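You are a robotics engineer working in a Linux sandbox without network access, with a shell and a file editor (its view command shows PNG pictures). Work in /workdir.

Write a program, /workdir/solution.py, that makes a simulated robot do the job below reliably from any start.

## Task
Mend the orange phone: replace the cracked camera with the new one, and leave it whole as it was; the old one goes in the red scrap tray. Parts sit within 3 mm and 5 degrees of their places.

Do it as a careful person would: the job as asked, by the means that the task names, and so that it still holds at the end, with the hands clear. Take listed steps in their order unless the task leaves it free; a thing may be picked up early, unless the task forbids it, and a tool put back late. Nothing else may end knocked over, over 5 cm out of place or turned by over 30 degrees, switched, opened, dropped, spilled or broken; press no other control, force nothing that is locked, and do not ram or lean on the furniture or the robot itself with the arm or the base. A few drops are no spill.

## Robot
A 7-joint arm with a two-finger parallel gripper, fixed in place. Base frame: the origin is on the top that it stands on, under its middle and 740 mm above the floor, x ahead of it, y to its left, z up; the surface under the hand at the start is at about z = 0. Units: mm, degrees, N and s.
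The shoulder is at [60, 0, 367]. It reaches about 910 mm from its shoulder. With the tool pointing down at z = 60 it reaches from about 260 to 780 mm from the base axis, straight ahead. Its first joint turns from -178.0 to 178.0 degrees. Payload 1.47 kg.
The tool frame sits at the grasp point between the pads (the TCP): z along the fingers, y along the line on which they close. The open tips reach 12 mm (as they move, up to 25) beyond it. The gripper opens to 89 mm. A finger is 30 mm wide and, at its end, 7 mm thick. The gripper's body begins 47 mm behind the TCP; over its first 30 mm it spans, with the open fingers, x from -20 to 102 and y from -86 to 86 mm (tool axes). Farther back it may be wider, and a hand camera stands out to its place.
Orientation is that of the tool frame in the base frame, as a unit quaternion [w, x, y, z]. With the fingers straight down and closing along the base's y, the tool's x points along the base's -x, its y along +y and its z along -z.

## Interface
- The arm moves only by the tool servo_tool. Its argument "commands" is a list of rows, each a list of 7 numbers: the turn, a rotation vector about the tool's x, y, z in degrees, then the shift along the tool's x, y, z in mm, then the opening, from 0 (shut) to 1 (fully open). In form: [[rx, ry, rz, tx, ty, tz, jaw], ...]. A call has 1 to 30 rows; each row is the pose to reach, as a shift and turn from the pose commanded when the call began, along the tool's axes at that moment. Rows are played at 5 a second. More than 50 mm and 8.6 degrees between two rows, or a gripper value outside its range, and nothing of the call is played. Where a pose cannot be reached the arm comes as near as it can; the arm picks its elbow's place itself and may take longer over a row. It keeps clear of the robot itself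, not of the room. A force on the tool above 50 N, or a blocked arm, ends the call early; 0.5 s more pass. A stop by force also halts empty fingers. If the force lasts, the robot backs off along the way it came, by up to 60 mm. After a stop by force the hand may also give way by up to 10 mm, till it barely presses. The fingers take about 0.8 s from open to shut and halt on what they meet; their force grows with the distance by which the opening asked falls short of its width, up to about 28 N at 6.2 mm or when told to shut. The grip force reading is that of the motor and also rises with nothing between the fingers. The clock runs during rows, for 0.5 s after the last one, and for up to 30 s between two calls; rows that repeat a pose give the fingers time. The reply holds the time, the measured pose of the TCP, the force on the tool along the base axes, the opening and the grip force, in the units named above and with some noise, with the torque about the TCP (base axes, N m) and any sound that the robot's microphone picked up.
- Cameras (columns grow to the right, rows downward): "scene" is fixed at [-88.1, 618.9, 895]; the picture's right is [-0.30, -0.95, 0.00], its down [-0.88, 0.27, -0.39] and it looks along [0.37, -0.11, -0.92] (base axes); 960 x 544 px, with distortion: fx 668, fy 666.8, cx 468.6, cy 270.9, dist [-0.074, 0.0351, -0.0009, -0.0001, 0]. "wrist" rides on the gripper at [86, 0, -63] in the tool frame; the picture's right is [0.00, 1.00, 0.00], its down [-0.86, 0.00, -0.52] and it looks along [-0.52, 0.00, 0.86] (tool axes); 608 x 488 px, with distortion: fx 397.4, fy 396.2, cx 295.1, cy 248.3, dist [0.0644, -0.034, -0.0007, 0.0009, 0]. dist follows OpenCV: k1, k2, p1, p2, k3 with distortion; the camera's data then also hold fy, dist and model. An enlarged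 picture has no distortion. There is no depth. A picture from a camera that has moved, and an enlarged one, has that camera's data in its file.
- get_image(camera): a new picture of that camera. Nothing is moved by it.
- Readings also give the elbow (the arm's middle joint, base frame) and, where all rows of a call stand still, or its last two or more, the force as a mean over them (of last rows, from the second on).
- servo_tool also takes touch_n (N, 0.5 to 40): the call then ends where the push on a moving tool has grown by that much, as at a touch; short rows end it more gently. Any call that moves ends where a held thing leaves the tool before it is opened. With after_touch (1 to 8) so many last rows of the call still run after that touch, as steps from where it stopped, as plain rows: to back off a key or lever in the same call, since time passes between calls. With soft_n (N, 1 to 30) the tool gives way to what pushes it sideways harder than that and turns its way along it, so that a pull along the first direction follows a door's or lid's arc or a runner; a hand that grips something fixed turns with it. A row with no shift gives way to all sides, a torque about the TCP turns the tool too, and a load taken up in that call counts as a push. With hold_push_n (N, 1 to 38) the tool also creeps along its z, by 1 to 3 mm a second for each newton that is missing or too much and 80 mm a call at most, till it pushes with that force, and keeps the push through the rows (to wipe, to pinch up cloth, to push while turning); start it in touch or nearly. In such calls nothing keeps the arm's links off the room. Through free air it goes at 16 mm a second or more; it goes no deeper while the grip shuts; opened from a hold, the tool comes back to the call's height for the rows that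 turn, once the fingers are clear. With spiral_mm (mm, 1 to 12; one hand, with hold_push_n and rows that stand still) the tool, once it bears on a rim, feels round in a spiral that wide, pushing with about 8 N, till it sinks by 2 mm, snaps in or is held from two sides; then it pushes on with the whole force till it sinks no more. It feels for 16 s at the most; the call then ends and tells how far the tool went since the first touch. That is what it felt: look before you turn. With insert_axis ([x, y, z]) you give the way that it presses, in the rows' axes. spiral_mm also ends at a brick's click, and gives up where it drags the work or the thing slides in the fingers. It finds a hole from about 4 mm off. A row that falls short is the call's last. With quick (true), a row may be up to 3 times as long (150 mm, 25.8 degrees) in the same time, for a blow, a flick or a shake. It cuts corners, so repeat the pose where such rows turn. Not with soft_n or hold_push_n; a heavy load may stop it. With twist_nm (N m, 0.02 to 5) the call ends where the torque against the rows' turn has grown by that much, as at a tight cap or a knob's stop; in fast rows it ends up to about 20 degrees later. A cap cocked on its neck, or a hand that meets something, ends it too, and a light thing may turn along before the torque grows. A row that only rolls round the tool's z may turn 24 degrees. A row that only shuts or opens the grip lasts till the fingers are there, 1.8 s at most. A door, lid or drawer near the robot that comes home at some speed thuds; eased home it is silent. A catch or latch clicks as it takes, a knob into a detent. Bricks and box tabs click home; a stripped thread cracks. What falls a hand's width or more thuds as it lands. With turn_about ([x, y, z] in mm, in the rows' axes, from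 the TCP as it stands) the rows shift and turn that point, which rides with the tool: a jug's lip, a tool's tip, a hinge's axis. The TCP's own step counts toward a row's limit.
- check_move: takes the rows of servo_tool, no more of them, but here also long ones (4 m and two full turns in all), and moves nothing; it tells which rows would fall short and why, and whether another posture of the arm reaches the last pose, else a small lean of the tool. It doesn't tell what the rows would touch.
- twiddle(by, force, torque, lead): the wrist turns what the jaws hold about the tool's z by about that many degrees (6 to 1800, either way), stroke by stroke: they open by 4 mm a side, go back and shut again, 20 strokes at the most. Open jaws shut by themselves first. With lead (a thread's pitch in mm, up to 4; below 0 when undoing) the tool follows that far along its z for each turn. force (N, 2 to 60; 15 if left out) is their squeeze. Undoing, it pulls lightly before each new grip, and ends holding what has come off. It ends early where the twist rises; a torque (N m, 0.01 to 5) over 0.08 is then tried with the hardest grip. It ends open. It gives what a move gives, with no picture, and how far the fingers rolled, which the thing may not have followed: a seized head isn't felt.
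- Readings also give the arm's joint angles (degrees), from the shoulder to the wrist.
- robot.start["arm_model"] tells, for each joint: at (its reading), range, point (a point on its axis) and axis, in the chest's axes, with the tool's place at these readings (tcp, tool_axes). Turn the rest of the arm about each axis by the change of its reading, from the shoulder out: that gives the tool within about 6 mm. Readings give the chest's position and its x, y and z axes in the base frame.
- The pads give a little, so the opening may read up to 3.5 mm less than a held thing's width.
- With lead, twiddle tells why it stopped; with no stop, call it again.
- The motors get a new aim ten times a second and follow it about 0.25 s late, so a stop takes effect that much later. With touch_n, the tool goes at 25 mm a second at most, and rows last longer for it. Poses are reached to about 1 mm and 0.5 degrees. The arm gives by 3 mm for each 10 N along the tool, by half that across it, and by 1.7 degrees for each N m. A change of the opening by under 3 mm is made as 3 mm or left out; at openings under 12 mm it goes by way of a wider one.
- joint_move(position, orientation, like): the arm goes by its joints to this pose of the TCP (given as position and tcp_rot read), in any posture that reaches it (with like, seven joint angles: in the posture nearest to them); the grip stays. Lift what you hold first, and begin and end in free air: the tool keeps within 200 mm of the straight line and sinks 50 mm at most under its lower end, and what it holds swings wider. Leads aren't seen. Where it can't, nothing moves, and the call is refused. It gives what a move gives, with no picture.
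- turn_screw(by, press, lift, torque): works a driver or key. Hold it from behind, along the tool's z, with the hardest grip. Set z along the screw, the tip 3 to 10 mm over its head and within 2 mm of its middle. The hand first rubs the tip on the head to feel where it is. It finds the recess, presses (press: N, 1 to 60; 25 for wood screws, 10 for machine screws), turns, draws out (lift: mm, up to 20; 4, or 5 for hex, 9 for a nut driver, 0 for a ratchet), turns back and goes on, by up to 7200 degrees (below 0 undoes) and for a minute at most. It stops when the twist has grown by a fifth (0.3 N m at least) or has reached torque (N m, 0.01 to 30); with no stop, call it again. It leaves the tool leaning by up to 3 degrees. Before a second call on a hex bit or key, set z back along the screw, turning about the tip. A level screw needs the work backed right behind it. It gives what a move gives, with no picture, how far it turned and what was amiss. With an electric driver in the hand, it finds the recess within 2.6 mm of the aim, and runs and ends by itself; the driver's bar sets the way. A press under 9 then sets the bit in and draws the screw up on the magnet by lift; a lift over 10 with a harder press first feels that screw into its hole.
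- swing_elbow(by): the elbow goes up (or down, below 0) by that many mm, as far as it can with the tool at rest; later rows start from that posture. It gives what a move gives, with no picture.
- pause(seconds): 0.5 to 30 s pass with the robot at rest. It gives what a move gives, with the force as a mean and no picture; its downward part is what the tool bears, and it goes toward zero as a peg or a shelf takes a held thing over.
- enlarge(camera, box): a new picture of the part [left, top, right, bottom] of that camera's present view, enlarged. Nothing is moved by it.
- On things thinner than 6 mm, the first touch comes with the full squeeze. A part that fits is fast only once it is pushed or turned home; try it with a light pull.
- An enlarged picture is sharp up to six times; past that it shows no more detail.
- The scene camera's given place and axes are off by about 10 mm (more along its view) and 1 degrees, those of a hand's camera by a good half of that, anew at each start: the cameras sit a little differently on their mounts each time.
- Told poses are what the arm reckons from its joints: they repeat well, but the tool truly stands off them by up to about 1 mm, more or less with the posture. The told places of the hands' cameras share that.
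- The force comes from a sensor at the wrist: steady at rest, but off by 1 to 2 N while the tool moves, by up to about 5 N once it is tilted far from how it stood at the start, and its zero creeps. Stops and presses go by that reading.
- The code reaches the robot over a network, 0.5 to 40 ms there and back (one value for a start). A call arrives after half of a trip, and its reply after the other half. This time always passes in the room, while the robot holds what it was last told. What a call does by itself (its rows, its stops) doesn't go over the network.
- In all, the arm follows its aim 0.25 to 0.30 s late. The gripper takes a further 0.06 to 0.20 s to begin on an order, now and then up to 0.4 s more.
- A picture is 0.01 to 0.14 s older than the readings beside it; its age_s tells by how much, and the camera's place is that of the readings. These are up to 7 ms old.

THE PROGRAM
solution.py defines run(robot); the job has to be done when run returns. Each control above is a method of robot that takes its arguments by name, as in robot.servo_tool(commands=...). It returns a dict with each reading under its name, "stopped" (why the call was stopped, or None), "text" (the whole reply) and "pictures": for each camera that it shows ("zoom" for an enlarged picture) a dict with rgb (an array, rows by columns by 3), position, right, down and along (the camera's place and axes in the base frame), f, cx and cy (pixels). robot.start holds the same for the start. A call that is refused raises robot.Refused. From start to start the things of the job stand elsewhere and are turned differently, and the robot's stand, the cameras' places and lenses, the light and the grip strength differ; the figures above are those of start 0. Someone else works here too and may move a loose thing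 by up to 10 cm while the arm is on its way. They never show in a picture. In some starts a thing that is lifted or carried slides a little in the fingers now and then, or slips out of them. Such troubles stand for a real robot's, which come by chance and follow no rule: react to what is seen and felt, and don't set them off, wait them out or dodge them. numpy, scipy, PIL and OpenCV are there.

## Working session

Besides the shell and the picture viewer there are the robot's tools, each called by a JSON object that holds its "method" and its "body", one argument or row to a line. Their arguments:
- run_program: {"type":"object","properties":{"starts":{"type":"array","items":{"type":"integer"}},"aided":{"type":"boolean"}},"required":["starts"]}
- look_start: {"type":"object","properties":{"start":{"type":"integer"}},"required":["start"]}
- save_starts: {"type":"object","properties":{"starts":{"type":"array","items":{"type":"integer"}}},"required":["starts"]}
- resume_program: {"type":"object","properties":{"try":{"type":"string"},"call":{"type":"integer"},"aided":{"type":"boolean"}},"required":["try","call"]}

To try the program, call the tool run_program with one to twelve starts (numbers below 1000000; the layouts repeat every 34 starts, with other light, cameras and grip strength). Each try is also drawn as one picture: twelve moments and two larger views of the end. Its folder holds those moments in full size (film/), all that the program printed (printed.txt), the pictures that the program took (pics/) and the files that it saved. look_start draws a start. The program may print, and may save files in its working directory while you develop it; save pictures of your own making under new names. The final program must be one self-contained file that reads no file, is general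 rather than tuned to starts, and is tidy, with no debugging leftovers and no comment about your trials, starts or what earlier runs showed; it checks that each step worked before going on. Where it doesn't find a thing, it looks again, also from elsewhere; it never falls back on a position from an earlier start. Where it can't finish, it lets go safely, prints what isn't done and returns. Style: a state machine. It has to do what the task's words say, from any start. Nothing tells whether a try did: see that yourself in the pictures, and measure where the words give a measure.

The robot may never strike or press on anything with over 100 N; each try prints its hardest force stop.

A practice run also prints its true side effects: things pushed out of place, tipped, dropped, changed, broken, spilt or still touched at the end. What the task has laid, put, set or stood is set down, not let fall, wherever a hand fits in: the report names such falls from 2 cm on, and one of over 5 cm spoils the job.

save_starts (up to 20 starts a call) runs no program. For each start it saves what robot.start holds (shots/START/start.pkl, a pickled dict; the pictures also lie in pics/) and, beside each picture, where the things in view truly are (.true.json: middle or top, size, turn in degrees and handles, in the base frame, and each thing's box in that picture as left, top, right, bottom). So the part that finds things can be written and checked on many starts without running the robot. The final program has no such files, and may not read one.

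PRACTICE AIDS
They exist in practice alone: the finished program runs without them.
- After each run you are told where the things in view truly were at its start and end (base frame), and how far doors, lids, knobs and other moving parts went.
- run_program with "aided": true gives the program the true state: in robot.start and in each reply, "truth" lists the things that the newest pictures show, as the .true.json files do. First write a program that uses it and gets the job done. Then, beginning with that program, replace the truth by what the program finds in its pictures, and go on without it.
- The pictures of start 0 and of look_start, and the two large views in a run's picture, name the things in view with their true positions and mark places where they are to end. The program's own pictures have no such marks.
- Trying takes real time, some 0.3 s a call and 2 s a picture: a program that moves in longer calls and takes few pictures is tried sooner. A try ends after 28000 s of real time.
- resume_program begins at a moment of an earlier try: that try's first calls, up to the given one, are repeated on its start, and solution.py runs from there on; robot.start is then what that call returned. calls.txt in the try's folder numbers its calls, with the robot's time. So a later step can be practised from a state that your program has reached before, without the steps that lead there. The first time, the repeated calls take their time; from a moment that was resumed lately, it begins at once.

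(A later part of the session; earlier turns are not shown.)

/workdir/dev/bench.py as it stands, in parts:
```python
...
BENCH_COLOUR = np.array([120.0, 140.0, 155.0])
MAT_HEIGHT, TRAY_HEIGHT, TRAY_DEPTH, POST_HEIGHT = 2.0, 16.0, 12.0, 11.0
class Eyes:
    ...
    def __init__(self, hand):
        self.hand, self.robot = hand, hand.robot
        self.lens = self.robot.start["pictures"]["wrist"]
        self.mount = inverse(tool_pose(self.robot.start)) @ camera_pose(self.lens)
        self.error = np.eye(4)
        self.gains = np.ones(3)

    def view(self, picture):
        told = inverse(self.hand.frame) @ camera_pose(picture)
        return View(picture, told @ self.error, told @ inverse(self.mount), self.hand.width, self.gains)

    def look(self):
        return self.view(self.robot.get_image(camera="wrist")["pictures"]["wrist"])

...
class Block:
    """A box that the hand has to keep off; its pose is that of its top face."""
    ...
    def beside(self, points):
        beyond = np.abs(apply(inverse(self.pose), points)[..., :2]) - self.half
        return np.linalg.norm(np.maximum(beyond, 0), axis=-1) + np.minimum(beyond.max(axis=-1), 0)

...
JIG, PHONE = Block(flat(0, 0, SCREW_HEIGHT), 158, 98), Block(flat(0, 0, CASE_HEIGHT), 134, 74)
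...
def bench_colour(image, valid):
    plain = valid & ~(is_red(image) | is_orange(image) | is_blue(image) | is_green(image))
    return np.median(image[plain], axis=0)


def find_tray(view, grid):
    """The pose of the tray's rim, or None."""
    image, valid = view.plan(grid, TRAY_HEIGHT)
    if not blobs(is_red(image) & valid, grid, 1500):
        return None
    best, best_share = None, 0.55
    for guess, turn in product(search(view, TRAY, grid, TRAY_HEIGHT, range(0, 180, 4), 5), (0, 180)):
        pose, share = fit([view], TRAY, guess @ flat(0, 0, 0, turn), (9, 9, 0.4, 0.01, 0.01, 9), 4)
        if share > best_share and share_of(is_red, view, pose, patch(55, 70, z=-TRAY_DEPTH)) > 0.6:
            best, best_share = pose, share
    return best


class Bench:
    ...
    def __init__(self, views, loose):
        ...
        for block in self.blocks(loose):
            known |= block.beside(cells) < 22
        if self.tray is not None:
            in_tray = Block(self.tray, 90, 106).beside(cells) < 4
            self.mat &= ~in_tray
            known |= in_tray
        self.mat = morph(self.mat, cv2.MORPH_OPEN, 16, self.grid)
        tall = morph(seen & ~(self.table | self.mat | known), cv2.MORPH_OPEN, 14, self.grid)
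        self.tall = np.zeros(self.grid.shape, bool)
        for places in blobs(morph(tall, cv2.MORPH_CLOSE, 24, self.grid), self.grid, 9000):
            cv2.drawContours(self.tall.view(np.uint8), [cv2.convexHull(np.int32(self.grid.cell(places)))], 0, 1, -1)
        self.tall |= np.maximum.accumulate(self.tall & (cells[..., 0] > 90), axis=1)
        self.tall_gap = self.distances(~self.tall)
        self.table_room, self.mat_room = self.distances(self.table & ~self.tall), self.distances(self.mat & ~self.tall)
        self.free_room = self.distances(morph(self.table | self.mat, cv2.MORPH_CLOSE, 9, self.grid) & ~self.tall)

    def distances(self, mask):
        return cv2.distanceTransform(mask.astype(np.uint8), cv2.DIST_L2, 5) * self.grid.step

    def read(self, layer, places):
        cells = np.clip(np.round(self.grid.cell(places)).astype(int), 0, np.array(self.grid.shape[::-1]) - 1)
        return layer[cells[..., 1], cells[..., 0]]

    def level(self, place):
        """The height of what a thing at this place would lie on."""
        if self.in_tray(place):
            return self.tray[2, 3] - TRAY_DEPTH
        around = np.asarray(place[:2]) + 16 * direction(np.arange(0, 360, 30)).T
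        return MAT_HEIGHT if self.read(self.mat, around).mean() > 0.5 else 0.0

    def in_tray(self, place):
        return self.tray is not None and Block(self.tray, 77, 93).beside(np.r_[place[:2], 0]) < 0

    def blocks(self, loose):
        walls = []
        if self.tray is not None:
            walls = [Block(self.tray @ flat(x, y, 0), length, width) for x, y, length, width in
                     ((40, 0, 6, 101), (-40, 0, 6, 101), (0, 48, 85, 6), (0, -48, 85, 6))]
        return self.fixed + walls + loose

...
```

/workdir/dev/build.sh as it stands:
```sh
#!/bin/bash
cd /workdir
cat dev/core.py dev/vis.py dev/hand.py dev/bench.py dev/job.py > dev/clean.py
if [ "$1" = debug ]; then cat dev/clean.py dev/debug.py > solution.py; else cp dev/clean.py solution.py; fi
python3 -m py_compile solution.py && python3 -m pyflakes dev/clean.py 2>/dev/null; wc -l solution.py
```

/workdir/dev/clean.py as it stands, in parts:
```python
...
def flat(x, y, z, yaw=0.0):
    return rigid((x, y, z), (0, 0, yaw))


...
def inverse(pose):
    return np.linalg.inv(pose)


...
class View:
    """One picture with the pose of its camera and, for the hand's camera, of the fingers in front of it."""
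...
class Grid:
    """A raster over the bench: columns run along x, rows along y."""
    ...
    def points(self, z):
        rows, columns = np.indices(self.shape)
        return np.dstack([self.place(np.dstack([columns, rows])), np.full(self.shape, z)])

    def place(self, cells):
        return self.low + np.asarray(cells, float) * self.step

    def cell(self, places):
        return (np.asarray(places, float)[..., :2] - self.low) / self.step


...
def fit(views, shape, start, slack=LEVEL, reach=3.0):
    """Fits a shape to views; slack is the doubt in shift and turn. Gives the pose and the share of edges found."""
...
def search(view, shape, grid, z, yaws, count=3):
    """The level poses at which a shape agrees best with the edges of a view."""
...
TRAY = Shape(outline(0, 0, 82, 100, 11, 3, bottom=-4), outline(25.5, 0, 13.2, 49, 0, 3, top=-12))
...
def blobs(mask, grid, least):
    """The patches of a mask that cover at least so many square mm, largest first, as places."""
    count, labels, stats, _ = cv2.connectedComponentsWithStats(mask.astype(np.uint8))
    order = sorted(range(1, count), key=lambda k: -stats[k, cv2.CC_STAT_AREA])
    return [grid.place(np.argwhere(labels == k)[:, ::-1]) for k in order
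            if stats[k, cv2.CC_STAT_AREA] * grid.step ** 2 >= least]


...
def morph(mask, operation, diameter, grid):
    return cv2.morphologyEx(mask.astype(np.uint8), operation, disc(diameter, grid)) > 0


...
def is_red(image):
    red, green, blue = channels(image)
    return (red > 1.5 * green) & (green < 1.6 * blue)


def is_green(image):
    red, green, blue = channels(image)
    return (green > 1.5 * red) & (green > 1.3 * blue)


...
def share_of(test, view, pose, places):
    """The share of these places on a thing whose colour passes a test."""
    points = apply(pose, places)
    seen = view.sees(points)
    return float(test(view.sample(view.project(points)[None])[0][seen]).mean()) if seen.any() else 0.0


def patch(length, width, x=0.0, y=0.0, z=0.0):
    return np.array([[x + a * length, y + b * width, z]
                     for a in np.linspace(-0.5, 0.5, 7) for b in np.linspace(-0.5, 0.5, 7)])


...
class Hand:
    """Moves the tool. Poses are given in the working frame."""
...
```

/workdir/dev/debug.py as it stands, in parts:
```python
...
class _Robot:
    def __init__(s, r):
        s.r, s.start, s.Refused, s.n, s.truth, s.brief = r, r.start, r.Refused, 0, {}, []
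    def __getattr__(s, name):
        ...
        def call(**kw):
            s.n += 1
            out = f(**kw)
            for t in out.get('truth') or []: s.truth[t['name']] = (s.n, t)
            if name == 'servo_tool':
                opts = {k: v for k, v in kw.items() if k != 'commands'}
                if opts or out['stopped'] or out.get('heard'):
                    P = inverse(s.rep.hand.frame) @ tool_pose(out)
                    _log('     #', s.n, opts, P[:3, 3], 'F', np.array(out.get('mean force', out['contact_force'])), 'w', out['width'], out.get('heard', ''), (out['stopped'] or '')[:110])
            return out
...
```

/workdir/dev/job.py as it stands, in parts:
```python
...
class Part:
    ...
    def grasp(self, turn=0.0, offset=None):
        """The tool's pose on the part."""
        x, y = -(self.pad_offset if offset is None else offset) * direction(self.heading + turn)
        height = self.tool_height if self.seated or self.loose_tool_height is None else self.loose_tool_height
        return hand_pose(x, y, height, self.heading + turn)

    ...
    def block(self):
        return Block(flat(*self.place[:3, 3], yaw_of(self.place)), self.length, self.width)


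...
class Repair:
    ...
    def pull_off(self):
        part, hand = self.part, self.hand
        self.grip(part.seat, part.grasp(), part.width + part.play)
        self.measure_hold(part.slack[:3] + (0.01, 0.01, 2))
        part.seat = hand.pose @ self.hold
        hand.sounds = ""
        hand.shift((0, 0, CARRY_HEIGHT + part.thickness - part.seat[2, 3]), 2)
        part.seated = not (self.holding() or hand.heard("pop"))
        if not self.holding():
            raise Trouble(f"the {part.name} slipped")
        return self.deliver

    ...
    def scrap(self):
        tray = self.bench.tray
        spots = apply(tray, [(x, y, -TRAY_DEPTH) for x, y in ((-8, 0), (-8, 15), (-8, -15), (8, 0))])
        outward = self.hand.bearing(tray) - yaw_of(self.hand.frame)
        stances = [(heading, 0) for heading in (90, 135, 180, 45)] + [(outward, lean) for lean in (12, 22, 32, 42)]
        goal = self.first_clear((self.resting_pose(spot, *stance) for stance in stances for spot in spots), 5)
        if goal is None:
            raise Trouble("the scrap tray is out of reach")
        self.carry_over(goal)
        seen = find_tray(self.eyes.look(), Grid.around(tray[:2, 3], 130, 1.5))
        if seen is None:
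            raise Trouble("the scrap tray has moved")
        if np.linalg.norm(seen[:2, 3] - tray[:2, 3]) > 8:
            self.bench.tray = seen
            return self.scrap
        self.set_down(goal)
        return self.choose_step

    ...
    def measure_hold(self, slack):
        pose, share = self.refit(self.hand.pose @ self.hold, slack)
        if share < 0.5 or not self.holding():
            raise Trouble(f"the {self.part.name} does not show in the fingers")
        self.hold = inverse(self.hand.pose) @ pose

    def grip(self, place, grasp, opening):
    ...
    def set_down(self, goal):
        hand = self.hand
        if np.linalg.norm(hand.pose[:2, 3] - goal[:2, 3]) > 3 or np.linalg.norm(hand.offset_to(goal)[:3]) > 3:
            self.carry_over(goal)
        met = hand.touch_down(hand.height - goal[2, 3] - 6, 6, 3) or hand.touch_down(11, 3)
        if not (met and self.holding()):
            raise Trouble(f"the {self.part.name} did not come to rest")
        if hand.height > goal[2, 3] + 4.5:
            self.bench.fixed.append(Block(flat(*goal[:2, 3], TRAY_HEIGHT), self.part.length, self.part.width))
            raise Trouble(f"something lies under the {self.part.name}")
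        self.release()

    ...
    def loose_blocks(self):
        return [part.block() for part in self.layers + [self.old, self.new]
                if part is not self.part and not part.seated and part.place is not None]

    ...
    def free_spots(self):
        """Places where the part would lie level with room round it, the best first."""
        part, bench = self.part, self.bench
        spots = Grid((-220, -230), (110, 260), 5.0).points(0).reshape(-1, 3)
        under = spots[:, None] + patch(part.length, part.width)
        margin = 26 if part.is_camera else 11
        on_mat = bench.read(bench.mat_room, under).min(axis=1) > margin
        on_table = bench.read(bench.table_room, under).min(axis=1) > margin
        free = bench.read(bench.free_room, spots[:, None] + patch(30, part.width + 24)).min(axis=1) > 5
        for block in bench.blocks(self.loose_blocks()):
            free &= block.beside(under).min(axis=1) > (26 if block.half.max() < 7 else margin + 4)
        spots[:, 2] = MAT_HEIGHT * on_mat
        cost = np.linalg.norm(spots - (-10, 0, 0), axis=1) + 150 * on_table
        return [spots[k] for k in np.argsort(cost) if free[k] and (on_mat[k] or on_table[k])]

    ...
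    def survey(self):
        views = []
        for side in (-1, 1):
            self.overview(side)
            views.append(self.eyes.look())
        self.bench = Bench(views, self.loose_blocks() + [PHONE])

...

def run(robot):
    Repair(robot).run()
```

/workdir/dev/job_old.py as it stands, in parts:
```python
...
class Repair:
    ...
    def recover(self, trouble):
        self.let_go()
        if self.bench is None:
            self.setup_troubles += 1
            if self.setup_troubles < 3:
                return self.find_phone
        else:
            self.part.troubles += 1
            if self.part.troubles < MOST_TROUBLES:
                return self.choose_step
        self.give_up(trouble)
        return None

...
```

```bash
cd /workdir && cut -c1-210 runs/031_start1/log.txt
```

```text
find_phone new camera call 0 t 0.0
measure_jig new camera call 2 t 0.8
    survey 28 tray [ 97.1 106.6  15.1   0.    0.   53.8]
check_new_camera new camera call 28 t 30.3
    inspect_camera 38 [-123.7  -24.9    4. ] -> [-123.9  -25.2    3.6    0.     0.    17. ] up truth [-124.8  -24.9    2. ] top 5.0 yaw -72.9 tilt 0
    survey 42 tray [  93.3  100.8   15.8   -0.     0.  -126.1]
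pull_off bumper case call 42 t 43.2
    refit 46 [ 0.1  0.1 36.   0.  -0.   0. ] share 0.94 moved [ 0.1  0.1  0.   0.  -0.   0. ] truth [-0.8  0.3 31. ] top 37.0 yaw 0.1 tilt 0
     # 50 {'touch_n': 3} [ 0.2  0.7 47.2] F [0.  0.  0.6] w 70.8  
    grip 58 tool [-0.6  0.5 47.9] head 180 w 61.6 hold [-0.7 -0.3 11.9]
    refit 60 [-1.2  0.1 36.6 -0.  -0.  -0.1] share 0.95 moved [-1.3  0.   0.6 -0.  -0.  -0.1] truth [-0.8  0.3 31. ] top 37.0 yaw 0.1 tilt 0
     # 61 {} [-0.2  0.1 62.7] F [ 0.1 -0.3 -0.1] w 61.6 pop 
lay_aside bumper case call 61 t 66.5
     # 63 {'touch_n': 6} [  -9.3 -118.7   30.6] F [-0.1 -0.4 -0.2] w 61.6  
     # 64 {'touch_n': 3} [  -9.1 -119.4   25.3] F [ 0.3 -0.3  0.4] w 61.6  stopped in row 8: the force on the tool changed by as much as was asked; the commanded pose now lies on the ro
    release 66 [  -9.7 -119.6   13.     0.     0.     0.1]
    survey 71 tray [ 97.  106.6  15.1   0.    0.   53.9]
pull_off rear shell call 71 t 83.1
    refit 75 [ 0.2  0.2 34.1  0.  -0.  -0. ] share 0.98 moved [ 0.2  0.2  0.   0.  -0.  -0. ] truth [-0.8  0.3 30. ] top 35.0 yaw 0.1 tilt 0
     # 81 {'touch_n': 3} [-0.1  0.1 48.4] F [-0.2 -0.5  0. ] w 66.9  
    grip 82 tool [-0.   0.2 48.6] head -180 w 58.0 hold [-0.2 -0.1 14.5]
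    refit 84 [ 0.1  0.2 34.2 -0.  -0.  -0. ] share 0.94 moved [-0.1  0.   0.1 -0.   0.   0. ] truth [-0.8  0.3 30. ] top 35.0 yaw 0.1 tilt 0
     # 85 {} [-0.  -0.4 64.5] F [-0.2 -0.6  0.1] w 58.0 pop 
lay_aside rear shell call 85 t 102.6
     # 87 {'touch_n': 6} [ -10.  -204.1   32.5] F [ 0.2 -0.4  0.3] w 58.0  
     # 88 {'touch_n': 3} [ -10.6 -204.8   26.9] F [ 0.2 -0.2  0.9] w 58.0  stopped in row 8: the force on the tool changed by as much as was asked; the commanded pose now lies on the ro
    release 90 [ -10.6 -205.    11.9    0.     0.    -0. ]
    survey 95 tray [ 97.1 106.5  15.1   0.    0.   53.9]
pull_off top shield call 95 t 120.3
    refit 99 [36.9  0.2 33.  -0.   0.   0.1] share 0.95 moved [ 0.2  0.2 -0.  -0.   0.   0.1] truth [36.2  0.4 29. ] top 34.0 yaw 0.1 tilt 0
     # 102 {'touch_n': 3} [37.2  0.2 50.1] F [-0.1 -0.3  0.4] w 62.7  
    grip 103 tool [37.1  0.2 50.1] head -180 w 54.0 hold [ 0.1  0.1 17.1]
    refit 105 [37.   0.5 32.7 -0.   0.   0.1] share 0.92 moved [ 0.1  0.2 -0.3  0.  -0.   0.1] truth [36.2  0.4 29. ] top 34.0 yaw 0.1 tilt 0
     # 106 {} [37.5  0.1 67. ] F [ 0.1 -0.3  0.2] w 54.0 pop 
lay_aside top shield call 106 t 136.8
     # 108 {'touch_n': 6} [  89.6 -114.8   33.9] F [-0.2 -0.3  0.3] w 54.0  
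     # 109 {'touch_n': 3} [  89.7 -114.5   28. ] F [-0.4 -0.2  0.5] w 54.0  stopped in row 8: the force on the tool changed by as much as was asked; the commanded pose now lies on the ro
    release 111 [  89.7 -114.2   10.6    0.     0.     0.1]
    survey 117 tray [ 96.9 106.3  15.2   0.    0.   53.8]
pull_off lens bracket call 117 t 154.2
    refit 121 [48.4  0.2 32.2  0.  -0.  -0.2] share 0.98 moved [ 0.4  0.2  0.   0.  -0.  -0.2] truth [48.2  0.4 30. ] top 33.0 yaw 0.1 tilt 0
     # 124 {'touch_n': 3} [47.9  0.2 51.7] F [ 0.  -0.2  0.3] w 56.8  
    grip 128 tool [48.2  0.3 51.8] head 180 w 47.9 hold [-0.1 -0.1 19.6]
    refit 130 [47.9  0.1 32.3  0.  -0.  -0. ] share 0.94 moved [-0.5 -0.1  0.1 -0.  -0.   0.2] truth [48.2  0.4 30. ] top 33.0 yaw 0.1 tilt 0
     # 131 {} [48.7 -0.1 65.9] F [-0.2 -0.6  0.1] w 47.9 pop 
lay_aside lens bracket call 131 t 172.7
     # 133 {'touch_n': 6} [  75.3 -189.4   33. ] F [-0.1 -0.2 -0.1] w 47.9  
     # 134 {'touch_n': 3} [  75.8 -189.5   27.1] F [-0.1 -0.4  0.5] w 47.9  stopped in row 8: the force on the tool changed by as much as was asked; the commanded pose now lies on the ro
    release 136 [  75.3 -189.8    7.6    0.     0.    -0. ]
    survey 141 tray [ 96.9 106.8  15.1   0.    0.   53.9]
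pull_off cracked camera call 141 t 190.8
    refit 145 [48.4 14.5 30.7  0.   0.  -0.3] share 0.99 moved [ 0.4 -0.5 -0.   0.   0.  -0.3] truth [47.1 15.4 29. ] top 31.0 yaw 0.1 tilt 0
     # 148 {'touch_n': 3} [48.3 20.2 51.8] F [ 0.1 -0.5  0.3] w 17.6  stopped in row 12: the force on the tool changed by as much as was asked; the commanded pose now lies on the r
     # 150 {} [48.  20.6 52.6] F [-0.7  0.7  0.6] w 12.9 pop 
    grip 150 tool [48.  20.6 52.6] head 90 w 12.9 hold [-6.   0.4 21.7]
    refit 152 [48.7 14.9 30.9  0.   0.  -0.3] share 1.00 moved [ 0.4  0.4 -0.   0.   0.  -0. ] truth [48.1 15.4 29. ] top 32.0 yaw 0.1 tilt 0
scrap cracked camera call 153 t 209.0
     # 156 {'touch_n': 6} [ 91.7 105.6  35.1] F [ 0.  -0.3  0.2] w 12.9  
     # 157 {'touch_n': 3} [ 92.1 106.6  29.9] F [-0.2 -0.1  0.5] w 12.9  stopped in row 9: the force on the tool changed by as much as was asked; the commanded pose now lies on the ro
    release 159 [ 92.6 101.2   7.5   0.    0.   -0.3]
    survey 165 tray [ 97.2 106.7  15.1   0.    0.   53.8]
fetch cracked camera call 165 t 228.8
    inspect_camera 172 [ 92.6 101.2   7.5] -> [ 92.1 100.6   8.2   0.    0.   -0.3] up truth [ 91.  101.4   6. ] top 9.0 yaw 0.1 tilt 0
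    survey 177 tray [ 97.1 106.7  15.1   0.    0.   53.8]
fetch new camera call 177 t 242.7
    inspect_camera 183 [-123.9  -25.2    3.6] -> [-124.1  -25.3    4.1    0.     0.    17.3] up truth [-124.8  -24.9    2. ] top 5.0 yaw -72.9 tilt 0
pick_up new camera call 183 t 250.1
    refit 187 [-123.9  -25.4    4.1    0.    -0.    17.7] share 1.00 moved [ 0.1 -0.2 -0.   0.  -0.   0.4] truth [-124.8  -24.9    2. ] top 5.0 yaw -72.9 tilt 0
     # 192 {'touch_n': 3} [-125.5  -20.    25.3] F [-0.2 -0.4  0.7] w 19.6  stopped in row 11: the force on the tool changed by as much as was asked; the commanded pose now lies on the r
    grip 194 tool [-125.9  -20.    26.4] head 108 w 12.9 hold [-5.8  0.2 22. ]
seat new camera call 195 t 266.3
    refit 199 [48.2 14.4 46.6 -0.3  0.  -0.2] share 1.00 moved [ 0.3  0.4 -0.   0.2  0.  -0.1] truth [47.1 14.4 45. ] top 47.0 yaw -89.9 tilt 0
     # 207 {'touch_n': 2.5} [47.7 20.5 54. ] F [-0.7 -0.3  1.2] w 12.9  stopped in row 7: the force on the tool changed by as much as was asked; the commanded pose now lies on the ro
     # 208 {'hold_push_n': 8, 'soft_n': 2} [47.3 19.7 52.6] F [-1.7  0.8  6.7] w 12.9 snap 
    release 215 [48.2 14.5 30.7  0.   0.   0.3]
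check_seat new camera call 215 t 291.6
    refit 218 [48.4 14.3 30.7  0.   0.   0.4] share 1.00 moved [ 0.4 -0.7 -0.   0.   0.   0.4] truth [47.1 15.4 29. ] top 31.0 yaw -88.9 tilt 0
    survey 226 tray [ 97.1 106.9  15.2   0.    0.   53.8]
fetch lens bracket call 226 t 304.1
    inspect_layer 230 [  75.3 -189.8    7.6    0.     0.    -0. ] -> [  99.5 -231.5    7.6    0.     0.    -3.5] truth [  99.5 -231.5    5. ] top 8.0 yaw -3.9 tilt 0
pick_up lens bracket call 230 t 311.1
    refit 235 [ 100.1 -231.5    7.6    0.     0.    -3.6] share 0.99 moved [ 0.6  0.   0.   0.   0.  -0.1] truth [  99.5 -231.5    5. ] top 8.0 yaw -3.9 tilt 0
     # 239 {'touch_n': 3} [  99.3 -231.8   27.2] F [0.3 0.  0.2] w 58.8  
    grip 241 tool [ 100.2 -231.3   27.1] head 176 w 47.9 hold [ 0.2 -0.2 19.5]
seat lens bracket call 242 t 326.4
    refit 246 [47.8 -0.2 47.  -0.   1.4  0. ] share 0.86 moved [ 0.3 -0.3 -0.1 -0.   1.   0.2] truth [47.2  0.4 45. ] top 48.0 yaw 0.1 tilt 0
     # 254 {'touch_n': 2.5} [47.3  0.8 53.4] F [-0.1 -0.3  2. ] w 47.9  stopped in row 9: the force on the tool changed by as much as was asked; the commanded pose now lies on the ro
     # 255 {'hold_push_n': 8, 'soft_n': 2} [47.7  1.  52.8] F [-1.9  0.4  6.7] w 47.9  
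     # 256 {'hold_push_n': 14, 'soft_n': 2} [47.5  0.4 51.3] F [-2.9  1.5 12.2] w 47.9 snap 
    release 267 [48.2  0.  31.6  0.   0.  -0.1]
check_seat lens bracket call 267 t 359.7
    refit 270 [48.   0.6 32.6  0.  -0.4 -0.1] share 0.95 moved [ 0.2  0.6  0.3  0.  -0.4 -0.1] truth [48.2  0.4 30. ] top 33.0 yaw 0.1 tilt 0
    survey 275 tray [ 97.2 106.7  15.    0.    0.   53.9]
fetch top shield call 275 t 366.9
    inspect_layer 278 [  89.7 -114.2   10.6    0.     0.     0.1] -> [  90.6 -114.7    8.6    0.     0.     0.1] truth [  89.4 -114.6    7. ] top 11.0 yaw 0.1 tilt 0
pick_up top shield call 278 t 372.4
    refit 281 [  91.2 -115.     8.6   -0.    -0.    -0.3] share 0.79 moved [ 0.6 -0.3  0.  -0.  -0.  -0.4] truth [  89.4 -114.6    7. ] top 11.0 yaw 0.1 tilt 0
     # 283 {'touch_n': 3} [  91.6 -115.6   26.5] F [ 0.2 -0.2  0. ] w 64.7  
    grip 290 tool [  91.  -115.2   26.4] head 180 w 54.0 hold [-0.3  0.2 17.8]
seat top shield call 291 t 388.4
    refit 295 [36.2  0.3 50.7  0.1 -0.6  0.3] share 0.99 moved [-1.1 -0.3  1.8  0.  -0.2  0.1] truth [35.2  0.4 47. ] top 52.0 yaw 0.1 tilt 0
     # 303 {'touch_n': 2.5} [38.5  0.6 49.7] F [ 0.  -0.1  1.3] w 54.0  stopped in row 13: the force on the tool changed by as much as was asked; the commanded pose now lies on the r
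     # 304 {'hold_push_n': 8, 'soft_n': 2} [38.9  0.8 49.4] F [-1.9  0.8  7.3] w 54.0  
     # 305 {'hold_push_n': 14, 'soft_n': 2} [38.9  0.9 49.3] F [-2.5  1.4 12.4] w 54.0  
     # 306 {'hold_push_n': 20, 'soft_n': 2} [38.3  0.2 48.3] F [-3.   1.2 17.5] w 54.0 snap 
    release 319 [37.2  0.4 32.3  0.   0.   0.2]
check_seat top shield call 319 t 425.5
    refit 322 [37.1  0.4 32.9 -0.  -0.   0.2] share 0.94 moved [ 0.1 -0.1  0.2 -0.  -0.   0.1] truth [36.2  0.4 29. ] top 34.0 yaw 0.1 tilt 0
    survey 328 tray [ 96.9 107.1  15.1   0.    0.   53.8]
fetch rear shell call 328 t 433.5
    inspect_layer 331 [ -10.6 -205.    11.9    0.     0.    -0. ] -> [  -9.  -204.9    9.9    0.     0.     0. ] truth [ -11.5 -204.7    7. ] top 13.0 yaw 0.1 tilt 0
pick_up rear shell call 331 t 439.1
!! 331 the fingers have no room round the rear shell
recover rear shell call 331 t 439.1
    survey 337 tray [ 97.1 106.9  15.    0.    0.   53.9]
fetch rear shell call 337 t 445.9
    inspect_layer 340 [  -9.  -204.9    9.9    0.     0.     0. ] -> [  -8.8 -205.     9.9    0.     0.    -0. ] truth [ -11.5 -204.7    7. ] top 13.0 yaw 0.1 tilt 0
pick_up rear shell call 340 t 451.5
!! 340 the fingers have no room round the rear shell
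recover rear shell call 340 t 451.5
    survey 346 tray [ 96.8 107.   15.    0.    0.   53.8]
fetch rear shell call 346 t 458.2
    inspect_layer 349 [  -8.8 -205.     9.9    0.     0.    -0. ] -> [  -8.8 -205.     9.9    0.     0.    -0. ] truth [ -11.5 -204.7    7. ] top 13.0 yaw 0.1 tilt 0
pick_up rear shell call 349 t 463.9
!! 349 the fingers have no room round the rear shell
```

```bash
cd /workdir && python3 - <<'E'
s=open('dev/bench.py').read()
a=s.index('def find_tray'); b=s.index('    def distances')
s=s[:a]+'''def find_tray(views, grid):
    """The pose of the tray's rim, or None."""
    best, best_share = None, 0.55
    for view in views:
        for guess, turn in product(search(view, TRAY, grid, TRAY_HEIGHT, range(0, 180, 4), 4), (0, 180)):
            pose, share = fit([view], TRAY, guess @ flat(0, 0, 0, turn), (9, 9, 0.4, 0.01, 0.01, 9), 4)
            if share > best_share and share_of(is_red, view, pose, patch(55, 70, z=-TRAY_DEPTH)) > 0.6:
                best, best_share = pose, share
    return best


class Bench:
    """A map of what stands round the jig, made from views from above."""

    grid = Grid((-290, -400), (290, 400), 2.0)
    cells = grid.points(0)

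    def __init__(self, views):
        """The first views, with no part laid out yet, show the tall things and how far the mat goes."""
        self.tall = np.zeros(self.grid.shape, bool)
        image, seen = self.update(views)
        known = np.any([block.beside(self.cells) < 22 for block in self.blocks([PHONE])], axis=0)
        other = morph(seen & ~(self.table | is_red(image) | known), cv2.MORPH_OPEN, 14, self.grid)
        self.tall = self.hulls(morph(other, cv2.MORPH_CLOSE, 24, self.grid), 9000)
        self.tall |= np.maximum.accumulate(self.tall & (self.cells[..., 0] > 90), axis=1)
        self.tall_gap = self.distances(~self.tall)
        self.mat_area = self.hulls(self.mat & ~self.tall, 9000)
        self.posts = [Block(flat(*cv2.minAreaRect(places.astype(np.float32))[0], POST_HEIGHT), 13, 13)
                      for places in blobs(is_green(image) & ~self.tall, self.grid, 900)]

    def update(self, views):
        """Notes where the tray is, and where bench and mat lie bare."""
        image, nearest = np.zeros(self.cells.shape, np.float32), np.full(self.grid.shape, np.inf)
        for view in views:
            plan, valid = view.plan(self.grid, 0)
            distance = np.where(valid, np.linalg.norm(self.cells - view.pose[:3, 3], axis=-1), np.inf)
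            plan *= BENCH_COLOUR / bench_colour(plan, valid & (self.cells[..., 0] < 100))
            image[distance < nearest] = plan[distance < nearest]
            nearest = np.minimum(nearest, distance)
        image, seen = cv2.GaussianBlur(image, (0, 0), 0.8), np.isfinite(nearest)
        self.tray, self.bumps = find_tray(views, self.grid), []
        tone = np.log((image + 4) / BENCH_COLOUR)
        table = seen & (np.ptp(tone, axis=-1) < 0.14) & (np.abs(tone.mean(axis=-1)) < 0.8)
        self.table = morph(table, cv2.MORPH_CLOSE, 5, self.grid)
        mat = morph(is_red(image), cv2.MORPH_CLOSE, 5, self.grid)
        if self.tray is not None:
            mat &= Block(self.tray, 90, 106).beside(self.cells) > 4
        self.mat = morph(mat, cv2.MORPH_OPEN, 10, self.grid)
        return image, seen

    def hulls(self, mask, least):
        filled = np.zeros(self.grid.shape, np.uint8)
        for places in blobs(mask, self.grid, least):
            cv2.drawContours(filled, [cv2.convexHull(np.int32(self.grid.cell(places)))], 0, 1, -1)
        return filled > 0

'''+s[b:]
a=s.index('        around = np.asarray(place[:2])'); b=s.index('\n    def in_tray')
s=s[:a]+'        return MAT_HEIGHT if self.read(self.mat_area, place) else 0.0\n'+s[b:]
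s=s.replace("        return self.fixed + walls + loose","        return [JIG] + self.posts + self.bumps + walls + loose")
s=s.replace("        self.tall = np.zeros(self.grid.shape, bool)\n        image, seen","        self.posts = []\n        image, seen")
s=s.replace('''    def read(self, layer, places):''','''    def room(self, mask, places):
        """For each row of places, how far the nearest of them is from the edge of a bare area."""
        return self.read(self.distances(mask & ~self.tall), places).min(axis=-1)

    def read(self, layer, places):''')
open('dev/bench.py','w').write(s)

s=open('dev/job.py').read()
s=s.replace("        self.bench = Bench(views, self.loose_blocks() + [PHONE])","""        if self.bench is None:
            self.bench = Bench(views)
        else:
            self.bench.update(views)""")
s=s.replace("find_tray(self.eyes.look(),","find_tray([self.eyes.look()],").replace("self.bench.fixed.append","self.bench.bumps.append")
s=s.replace('''        on_mat = bench.read(bench.mat_room, under).min(axis=1) > margin
        on_table = bench.read(bench.table_room, under).min(axis=1) > margin
        free = bench.read(bench.free_room, spots[:, None] + patch(30, part.width + 24)).min(axis=1) > 5
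''','''        on_mat, on_table = bench.room(bench.mat, under) > margin, bench.room(bench.table, under) > margin
        bare = morph(bench.table | bench.mat, cv2.MORPH_CLOSE, 9, bench.grid)
        free = bench.room(bare, spots[:, None] + patch(30, part.width + 24)) > 5
''')
s=s.replace('''        self.grip(part.seat, part.grasp(), part.width + part.play)
''','''        hand.sounds = ""
        self.grip(part.seat, part.grasp(), part.width + part.play)
''').replace('''        part.seat = hand.pose @ self.hold
        hand.sounds = ""
''','''        part.seat = self.eyes.tool @ self.hold
''')
s=s.replace("        self.hold = inverse(self.hand.pose) @ pose\n","        self.hold = inverse(self.eyes.tool) @ pose\n")
open('dev/job.py','w').write(s)
s=open('dev/bench.py').read()
s=s.replace('''        return View(picture, told @ self.error, told @ inverse(self.mount), self.hand.width, self.gains)''','''        self.tool = told @ inverse(self.mount)
        return View(picture, told @ self.error, self.tool, self.hand.width, self.gains)''')
s=s.replace('''        self.gains = np.ones(3)
''','''        self.gains = np.ones(3)
        self.tool = None    # the tool's pose in the last picture
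''')
open('dev/bench.py','w').write(s)
s=open('dev/debug.py').read()
s=s.replace("if opts or out['stopped'] or out.get('heard'):","if opts or out['stopped'] or out.get('heard') or s.verbose:").replace("s.r, s.start,","s.verbose = False\n        s.r, s.start,")
s=s.replace("(out['stopped'] or '')[:110])","(out['stopped'] or '').replace('the force on the tool changed by as much as was asked','touch').split('; the commanded')[0][:150])")
s=s.replace("def run(robot):","""_unload = Hand.unload
def _u(self):
    self.robot.verbose = True; _unload(self); self.robot.verbose = False
Hand.unload = _u
def run(robot):""")
open('dev/debug.py','w').write(s)
E
dev/build.sh debug
```

```text
1494 solution.py
```

{"method": "run_program", "body": {
  "starts": [1,13,17],
  "aided": true
}}

```text
start 1: the program ran to its end; ended at 640 s after 459 calls; force stops 0; side effects: mend case is still touched; picture: runs/032_start1/film.png
truly, at the start (base frame, mm): opened chassis middle [520.0, -220.0, 23.0], turned -180.0 degrees; rear shell middle [520.0, -220.0, 30.0], turned -180.0 degrees; new camera middle [495.0, -96.0, 2.0], turned 107.0 degrees; bumper case middle [520.0, -220.0, 31.0], turned -180.0 degrees; red scrap tray top [626.0, -317.0, 4.0], turned -126.0 degrees
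truly, at the end (base frame, mm): opened chassis middle [520.0, -220.0, 23.0], turned 180.0 degrees; rear shell middle [520.0, -220.0, 30.0], turned -180.0 degrees; bumper case middle [439.0, -388.0, 127.0], turned 180.0 degrees; cracked camera middle [620.0, -315.0, 6.0], turned 180.0 degrees; red scrap tray top [626.0, -317.0, 4.0], turned -126.0 degrees; repair leaflet middle [453.0, -519.0, 133.0], turned 180.0 degrees; scrap tray middle [626.0, -317.0, 8.0], turned -126.0 degrees; contact plate middle [120.0, -317.0, 19.0], turned -178.0 degrees; round cell middle [130.0, -237.0, 35.0], turned -130.0 degrees; round cell middle [130.0, -185.0, 35.0], turned 180.0 degrees; round cell middle [88.0, -237.0, 35.0], turned -30.0 degrees; round cell middle [88.0, -185.0, 35.0], turned -80.0 degrees; round cell middle [46.0, -237.0, 35.0], turned 70.0 degrees
379 seat the bumper case was lost on the way
417 seat the bumper case does not go in
459 fetch the bumper case does not show
debug stop
calls 459 t 639.9 real 523

start 13: the program ran to its end; ended at 70 s after 67 calls; force stops 0; side effects: none; picture: runs/032_start13/film.png
truly, at the start (base frame, mm): opened chassis middle [354.0, -594.0, 23.0], turned 135.0 degrees; rear shell middle [354.0, -594.0, 30.0], turned 135.0 degrees; new camera middle [283.0, -583.0, 7.0], turned 157.0 degrees; bumper case middle [354.0, -594.0, 31.0], turned 135.0 degrees; red scrap tray top [450.0, -500.0, 4.0], turned 123.0 degrees; scrap tray middle [450.0, -500.0, 8.0], turned 123.0 degrees; round cell middle [103.0, -293.0, 35.0], turned 135.0 degrees; round cell middle [73.0, -264.0, 35.0], turned -125.0 degrees; round cell middle [43.0, -234.0, 35.0], turned -25.0 degrees; repair leaflet middle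 [159.0, -733.0, 133.0], turned 142.0 degrees
truly, at the end (base frame, mm): rear shell middle [354.0, -594.0, 30.0], turned 135.0 degrees; new camera middle [283.0, -583.0, 7.0], turned 157.0 degrees; bumper case middle [354.0, -594.0, 31.0], turned 135.0 degrees; red scrap tray top [450.0, -500.0, 4.0], turned 123.0 degrees; repair leaflet middle [159.0, -733.0, 133.0], turned 142.0 degrees; scrap tray middle [450.0, -500.0, 8.0], turned 123.0 degrees; round cell middle [66.0, -330.0, 35.0], turned -175.0 degrees; round cell middle [103.0, -293.0, 35.0], turned 135.0 degrees; contact plate middle [2.0, -380.0, 19.0], turned 137.0 degrees; round cell middle [36.0, -301.0, 35.0], turned -75.0 degrees; round cell middle [73.0, -264.0, 35.0], turned -125.0 degrees
41 pick_up the fingers have no room round the new camera
54 pick_up the fingers have no room round the new camera
67 pick_up the fingers have no room round the new camera
debug stop
calls 67 t 69.6 real 58

start 17: the program ran to its end; ended at 744 s after 528 calls; force stops 0; side effects: none; picture: runs/032_start17/film.png
truly, at the start (base frame, mm): opened chassis middle [523.0, 141.0, 23.0], turned -135.0 degrees; rear shell middle [523.0, 141.0, 30.0], turned -135.0 degrees; new camera middle [533.0, 38.0, 2.0], turned 152.0 degrees; bumper case middle [523.0, 141.0, 31.0], turned -135.0 degrees; red scrap tray top [637.0, 200.0, 4.0], turned 179.0 degrees; repair leaflet middle [676.0, -52.0, 133.0], turned -132.0 degrees; scrap tray middle [637.0, 200.0, 8.0], turned 179.0 degrees
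truly, at the end (base frame, mm): rear shell middle [523.0, 141.0, 30.0], turned -134.0 degrees; bumper case middle [523.0, 141.0, 31.0], turned -134.0 degrees; cracked camera middle [635.0, 190.0, 6.0], turned -135.0 degrees; red scrap tray top [637.0, 200.0, 4.0], turned 180.0 degrees; scrap tray middle [637.0, 200.0, 8.0], turned 180.0 degrees; repair leaflet middle [676.0, -52.0, 133.0], turned -132.0 degrees; round cell middle [259.0, -146.0, 35.0], turned -85.0 degrees; round cell middle [223.0, -110.0, 35.0], turned -135.0 degrees; contact plate middle [309.0, -210.0, 19.0], turned -133.0 degrees
56 pick_up the fingers missed the new camera
calls 528 t 743.8 real 565
```

```bash
cd /workdir; sed -n '/^seat top shield/,$p' runs/032_start1/log.txt | cut -c1-200; echo ------; head -12 runs/032_start13/log.txt | cut -c1-200
```

```text
seat top shield call 277 t 375.6
    refit 281 [37.1  0.4 49.   0.  -0.1  0.4] share 0.93 moved [-0.1 -0.3  0.3  0.  -0.1  0.1] truth [36.3  0.4 45. ] top 50.0 yaw -0.0 tilt 0
     # 289 {'touch_n': 2.5} [38.1  1.3 57.5] F [-0.1 -0.2  0.6] w 54.0  stopped in row 6: touch
     # 290 {'hold_push_n': 6, 'spiral_mm': 3} [37.8  0.5 51.7] F [-1.6  1.5  5.2] w 54.0  stopped in row 3: it sank and bears again, or is held from two sides
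     # 291 {} [37.7  0.7 51.7] F [-0.1  0.5  0.9] w 54.0  
     # 292 {'hold_push_n': 8, 'soft_n': 2} [37.7  0.7 51.5] F [-1.8  1.5  7. ] w 54.0  
     # 293 {'hold_push_n': 14, 'soft_n': 2} [37.3  0.4 50.3] F [-2.1  1.8 12.3] w 54.0 snap 
     # 294 {} [37.3  0.4 50.3] F [-1.3  0.9 12.3] w 54.0  
     # 295 {} [37.2  0.4 50.4] F [ 1.8 -0.9  5.6] w 54.0  
     # 296 {} [37.2  0.3 50.4] F [ 3.6 -2.   1.7] w 54.0  
     # 297 {} [37.2  0.3 50.4] F [ 3.8 -2.1  1.2] w 54.0  
     # 298 {} [37.2  0.3 50.4] F [ 3.  -1.2  2.5] w 54.0  
     # 299 {} [37.2  0.4 50.4] F [ 2.7 -2.2  0.8] w 54.0  
     # 300 {} [37.2  0.4 50.4] F [ 2.7 -2.2  0.8] w 54.0  
     # 301 {} [37.3  0.4 50.4] F [ 2.  -1.8  2.2] w 54.0  
     # 302 {} [37.2  0.4 50.4] F [ 3.1 -2.6  0.1] w 54.0  
     # 303 {} [37.2  0.4 50.4] F [ 3.1 -2.6  0.1] w 54.0  
     # 304 {} [37.3  0.4 50.4] F [ 1.4 -0.8  0.8] w 54.0  
    release 306 [36.3 -0.7 32.3  0.   0.   0.2]
check_seat top shield call 306 t 415.0
    refit 309 [37.   0.2 33.  -0.   0.1  0.1] share 0.95 moved [-0.  -0.2  0.2 -0.   0.1 -0. ] truth [36.3  0.4 29. ] top 34.0 yaw -0.0 tilt 0
    survey 314 tray [ 97.5 107.   15.1   0.    0.   53.8]
fetch rear shell call 314 t 422.2
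    inspect_layer 317 [  -9.4 -205.    11.9    0.     0.    -0. ] -> [  -8.2 -203.8   11.9    0.     0.    -0. ] truth [  -8.7 -203.6    7. ] top 13.0 yaw -0.0 tilt 0
pick_up rear shell call 317 t 427.4
    refit 320 [  -8.3 -203.5   11.9    0.    -0.    -0. ] share 0.97 moved [-0.1  0.2  0.   0.  -0.  -0. ] truth [  -8.7 -203.6    7. ] top 13.0 yaw -0.0 tilt 0
     # 322 {'touch_n': 3} [  -8.5 -203.7   26.1] F [ 0.3 -0.1  0.6] w 68.9  
    grip 323 tool [  -8.7 -203.8   26. ] head 180 w 58.0 hold [-0.3  0.2 14.1]
seat rear shell call 324 t 438.6
    refit 328 [-1.1 -0.1 51.9 -0.1  0.  -0.2] share 0.94 moved [-0.6 -0.5  0.4 -0.   0.1 -0.2] truth [-1.7  0.4 47. ] top 53.0 yaw -0.0 tilt 0
     # 336 {'touch_n': 2.5} [ 0.1  0.8 49.4] F [-0.3  0.6  0.8] w 58.0  stopped in row 14: touch
     # 337 {'hold_push_n': 8, 'soft_n': 2} [ 0.   0.7 49.3] F [-1.7  1.3  6.3] w 58.0  
     # 338 {'hold_push_n': 14, 'soft_n': 2} [-0.1  0.6 49.2] F [-1.7  0.7 12.3] w 58.0  
     # 339 {'hold_push_n': 20, 'soft_n': 2} [-0.1  0.7 49.1] F [-2.5  1.  18.6] w 58.0  
     # 340 {'hold_push_n': 26, 'soft_n': 2} [-0.1  0.3 48. ] F [-3.   1.1 23.6] w 58.0 snap 
     # 341 {} [-0.1  0.3 48. ] F [-2.3  0.9 24.2] w 58.0  
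     # 342 {} [-0.1  0.2 48. ] F [ 4.3 -3.3 11.9] w 58.0  
     # 343 {} [-0.1  0.2 48. ] F [ 6.  -3.6  6. ] w 58.0  
     # 344 {} [-0.2  0.2 48. ] F [ 6.5 -3.3  2.5] w 58.0  
     # 345 {} [-0.2  0.2 48. ] F [ 6.4 -3.2  2.4] w 58.0  
     # 346 {} [-0.2  0.2 48. ] F [ 4.7 -2.8  1.8] w 58.0  
     # 347 {} [-0.2  0.2 48. ] F [ 4.7 -2.9  1.8] w 58.0  
     # 348 {} [-0.1  0.2 48. ] F [ 4.3 -2.   0.5] w 58.0  
     # 349 {} [-0.1  0.3 48. ] F [ 2.2 -1.4  2.4] w 58.0  
     # 350 {} [-0.1  0.3 48. ] F [ 2.3 -1.5  2.4] w 58.0  
     # 351 {} [-0.1  0.3 48. ] F [ 3.2 -2.   0.2] w 58.0  
    release 353 [-0.9 -0.7 33.7  0.   0.   0.3]
check_seat rear shell call 353 t 478.5
    refit 356 [-0.1 -0.1 34.3 -0.   0.   0.2] share 0.97 moved [ 0.1 -0.2  0.  -0.   0.   0.2] truth [-0.7  0.4 30. ] top 35.0 yaw -0.0 tilt 0
    survey 361 tray [ 97.5 107.   15.1   0.    0.   53.9]
fetch bumper case call 361 t 485.8
    inspect_layer 364 [ -10.  -120.4   13.     0.     0.    -0.1] -> [  -8.4 -119.5   13.     0.     0.    -0.1] truth [  -8.7 -119.6    8. ] top 13.0 yaw -0.0 tilt 0
pick_up bumper case call 364 t 490.9
    refit 367 [  -8.3 -119.2   13.    -0.     0.    -0. ] share 0.81 moved [ 0.1  0.3  0.  -0.   0.   0.1] truth [  -8.7 -119.6    8. ] top 13.0 yaw -0.0 tilt 0
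     # 375 {'touch_n': 3} [  -8.5 -119.1   28.4] F [-0.2 -0.1  0.4] w 72.0  
    grip 376 tool [  -7.9 -118.4   30. ] head 180 w 30.0 hold [ 0.5 -0.8 17. ]
seat bumper case call 377 t 510.4
!! 379 the bumper case was lost on the way
recover bumper case call 379 t 515.2
     # 380 {} [-0.3  1.3 69.7] F [-0.1 -0.3 -0.1] w 61.6  
     # 382 {'touch_n': 6} [  -9.3 -198.9   36.7] F [ 0.2 -0.3  0.1] w 61.6  
     # 383 {'touch_n': 3} [  -9.1 -199.    26. ] F [ 0.2 -0.1 -0.1] w 61.6  stopped in row 11: touch
    release 385 [  -9.5 -199.8    9.     0.     0.    -0. ]
    survey 390 tray [ 97.  106.9  15.1   0.    0.   53.8]
fetch bumper case call 390 t 534.8
    inspect_layer 393 [  -9.5 -199.8    9.     0.     0.    -0. ] -> [  -9.4 -199.1   13.     0.     0.    -0.1] truth [  -9.7 -198.6    8. ] top 13.0 yaw -0.0 tilt 0
pick_up bumper case call 393 t 540.0
    refit 396 [  -9.  -198.8   13.    -0.     0.    -0.1] share 0.83 moved [ 0.4  0.2  0.  -0.   0.   0. ] truth [  -9.7 -198.6    8. ] top 13.0 yaw -0.0 tilt 0
     # 399 {'touch_n': 3} [  -9.  -198.1   28.3] F [ 0.  -0.3  0.4] w 72.8  
     # 403 {} [  -9.4 -198.5   28.1] F [-0.  -0.2  0.8] w 54.9  stopped in row 4: the held thing left the tool
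    grip 403 tool [  -9.4 -198.5   28.1] head -180 w 54.9 hold [-0.4 -0.3 15.1]
seat bumper case call 404 t 556.3
    refit 410 [-1.9  0.9 47.8  0.1 -2.2  0.1] share 0.75 moved [-0.7  0.1 -4.5 -0.  -2.3  0.2] truth [-2.7  1.4 41. ] top 46.0 yaw -0.0 tilt 0
     # 415 {'touch_n': 2.5} [ 1.2  0.5 69.2] F [ 0.3 -2.6  0.1] w 31.1  stopped in row 3: touch
     # 416 {'hold_push_n': 6, 'spiral_mm': 3} [ 0.   0.4 59.7] F [ 0.3 -1.9  5.4] w 31.1  stopped in row 3: it sank and bears again, or is held from two sides
     # 417 {} [ 0.   0.4 59.7] F [ 0.1 -1.1  1. ] w 31.1  
!! 417 the bumper case does not go in
recover bumper case call 417 t 582.1
     # 418 {} [ 0.   0.4 59.7] F [ 0.1 -0.6  0.8] w 31.1  
     # 421 {'touch_n': 6} [  -8.9 -117.9   41.1] F [ 0.1 -0.5  0. ] w 31.1  
     # 422 {'touch_n': 3} [  -8.5 -117.5   34.8] F [-0.1 -0.5  0.4] w 31.1  stopped in row 10: touch
    release 424 [  -9.7 -118.8   13.     0.     0.     0.2]
    survey 429 tray None
fetch bumper case call 429 t 606.4
    inspect_layer 432 [  -9.7 -118.8   13.     0.     0.     0.2] -> None truth [ -10.7 -118.6  124. ] top 130.0 yaw -0.0 tilt 0
    inspect_layer 437 [ -1.5  -3.   39.2   5.    2.5 -89.4] -> None truth [ -2.7  -1.6 150. ] top 156.0 yaw -0.0 tilt 0
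    inspect_layer 440 [  6.1   7.   63.9 -11.   -9.4 -91.2] -> None truth [  5.3   6.4 176. ] top 182.0 yaw -0.0 tilt 0
    inspect_layer 443 [-18.9  -3.4  46.    2.8   2.6   7.1] -> None truth [-18.7  -3.6 157. ] top 163.0 yaw -0.0 tilt 0
    inspect_layer 446 [ -27.8 -102.7   18.1   -2.7   -1.2    0.3] -> None truth [ -28.7 -102.6  129. ] top 135.0 yaw -0.0 tilt 0
    inspect_layer 451 [-17.9  12.   45.7  -0.4   0.5  -9.2] -> None truth [-17.7  12.4 157. ] top 163.0 yaw -0.0 tilt 0
    inspect_layer 453 [-18.1  11.8  46.4   0.7   0.6 170.8] -> None truth [-17.7  12.4 157. ] top 163.0 yaw -0.0 tilt 0
    inspect_layer 456 [ 3.7 11.7 46.5 -1.1  3.1 -3.2] -> None truth [  3.3  11.4 157. ] top 163.0 yaw -0.0 tilt 0
    inspect_layer 459 [168.8 -79.7  14.5   4.8  -1.1  95.4] -> None truth [167.3 -80.6 127. ] top 132.0 yaw -0.0 tilt 0
!! 459 the bumper case does not show
------
find_phone new camera call 0 t 0.0
measure_jig new camera call 2 t 1.4
    survey 29 tray [-132.2    1.6   15.9   -0.     0.   -12.2]
check_new_camera new camera call 29 t 32.4
    inspect_camera 41 [ 43.4 -55.5   4. ] -> [ 43.7 -56.2   4.4   0.    0.   22. ] leaning truth [ 43.4 -58.1   7. ] top 14.0 yaw 22.0 tilt 61
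pick_up new camera call 41 t 41.8
!! 41 the fingers have no room round the new camera
recover new camera call 41 t 41.8
     # 42 {} [ 63.8 -10.2 154.1] F [-0.1 -0.1 -0.2] w 88.8  
    survey 48 tray [-132.8    0.7   15.7   -0.     0.   -12.2]
check_new_camera new camera call 48 t 48.7
    inspect_camera 54 [ 43.7 -56.2   4.4] -> [ 43.6 -56.1   4.4   0.    0.   22. ] leaning truth [ 43.4 -58.1   7. ] top 14.0 yaw 22.0 tilt 61
```

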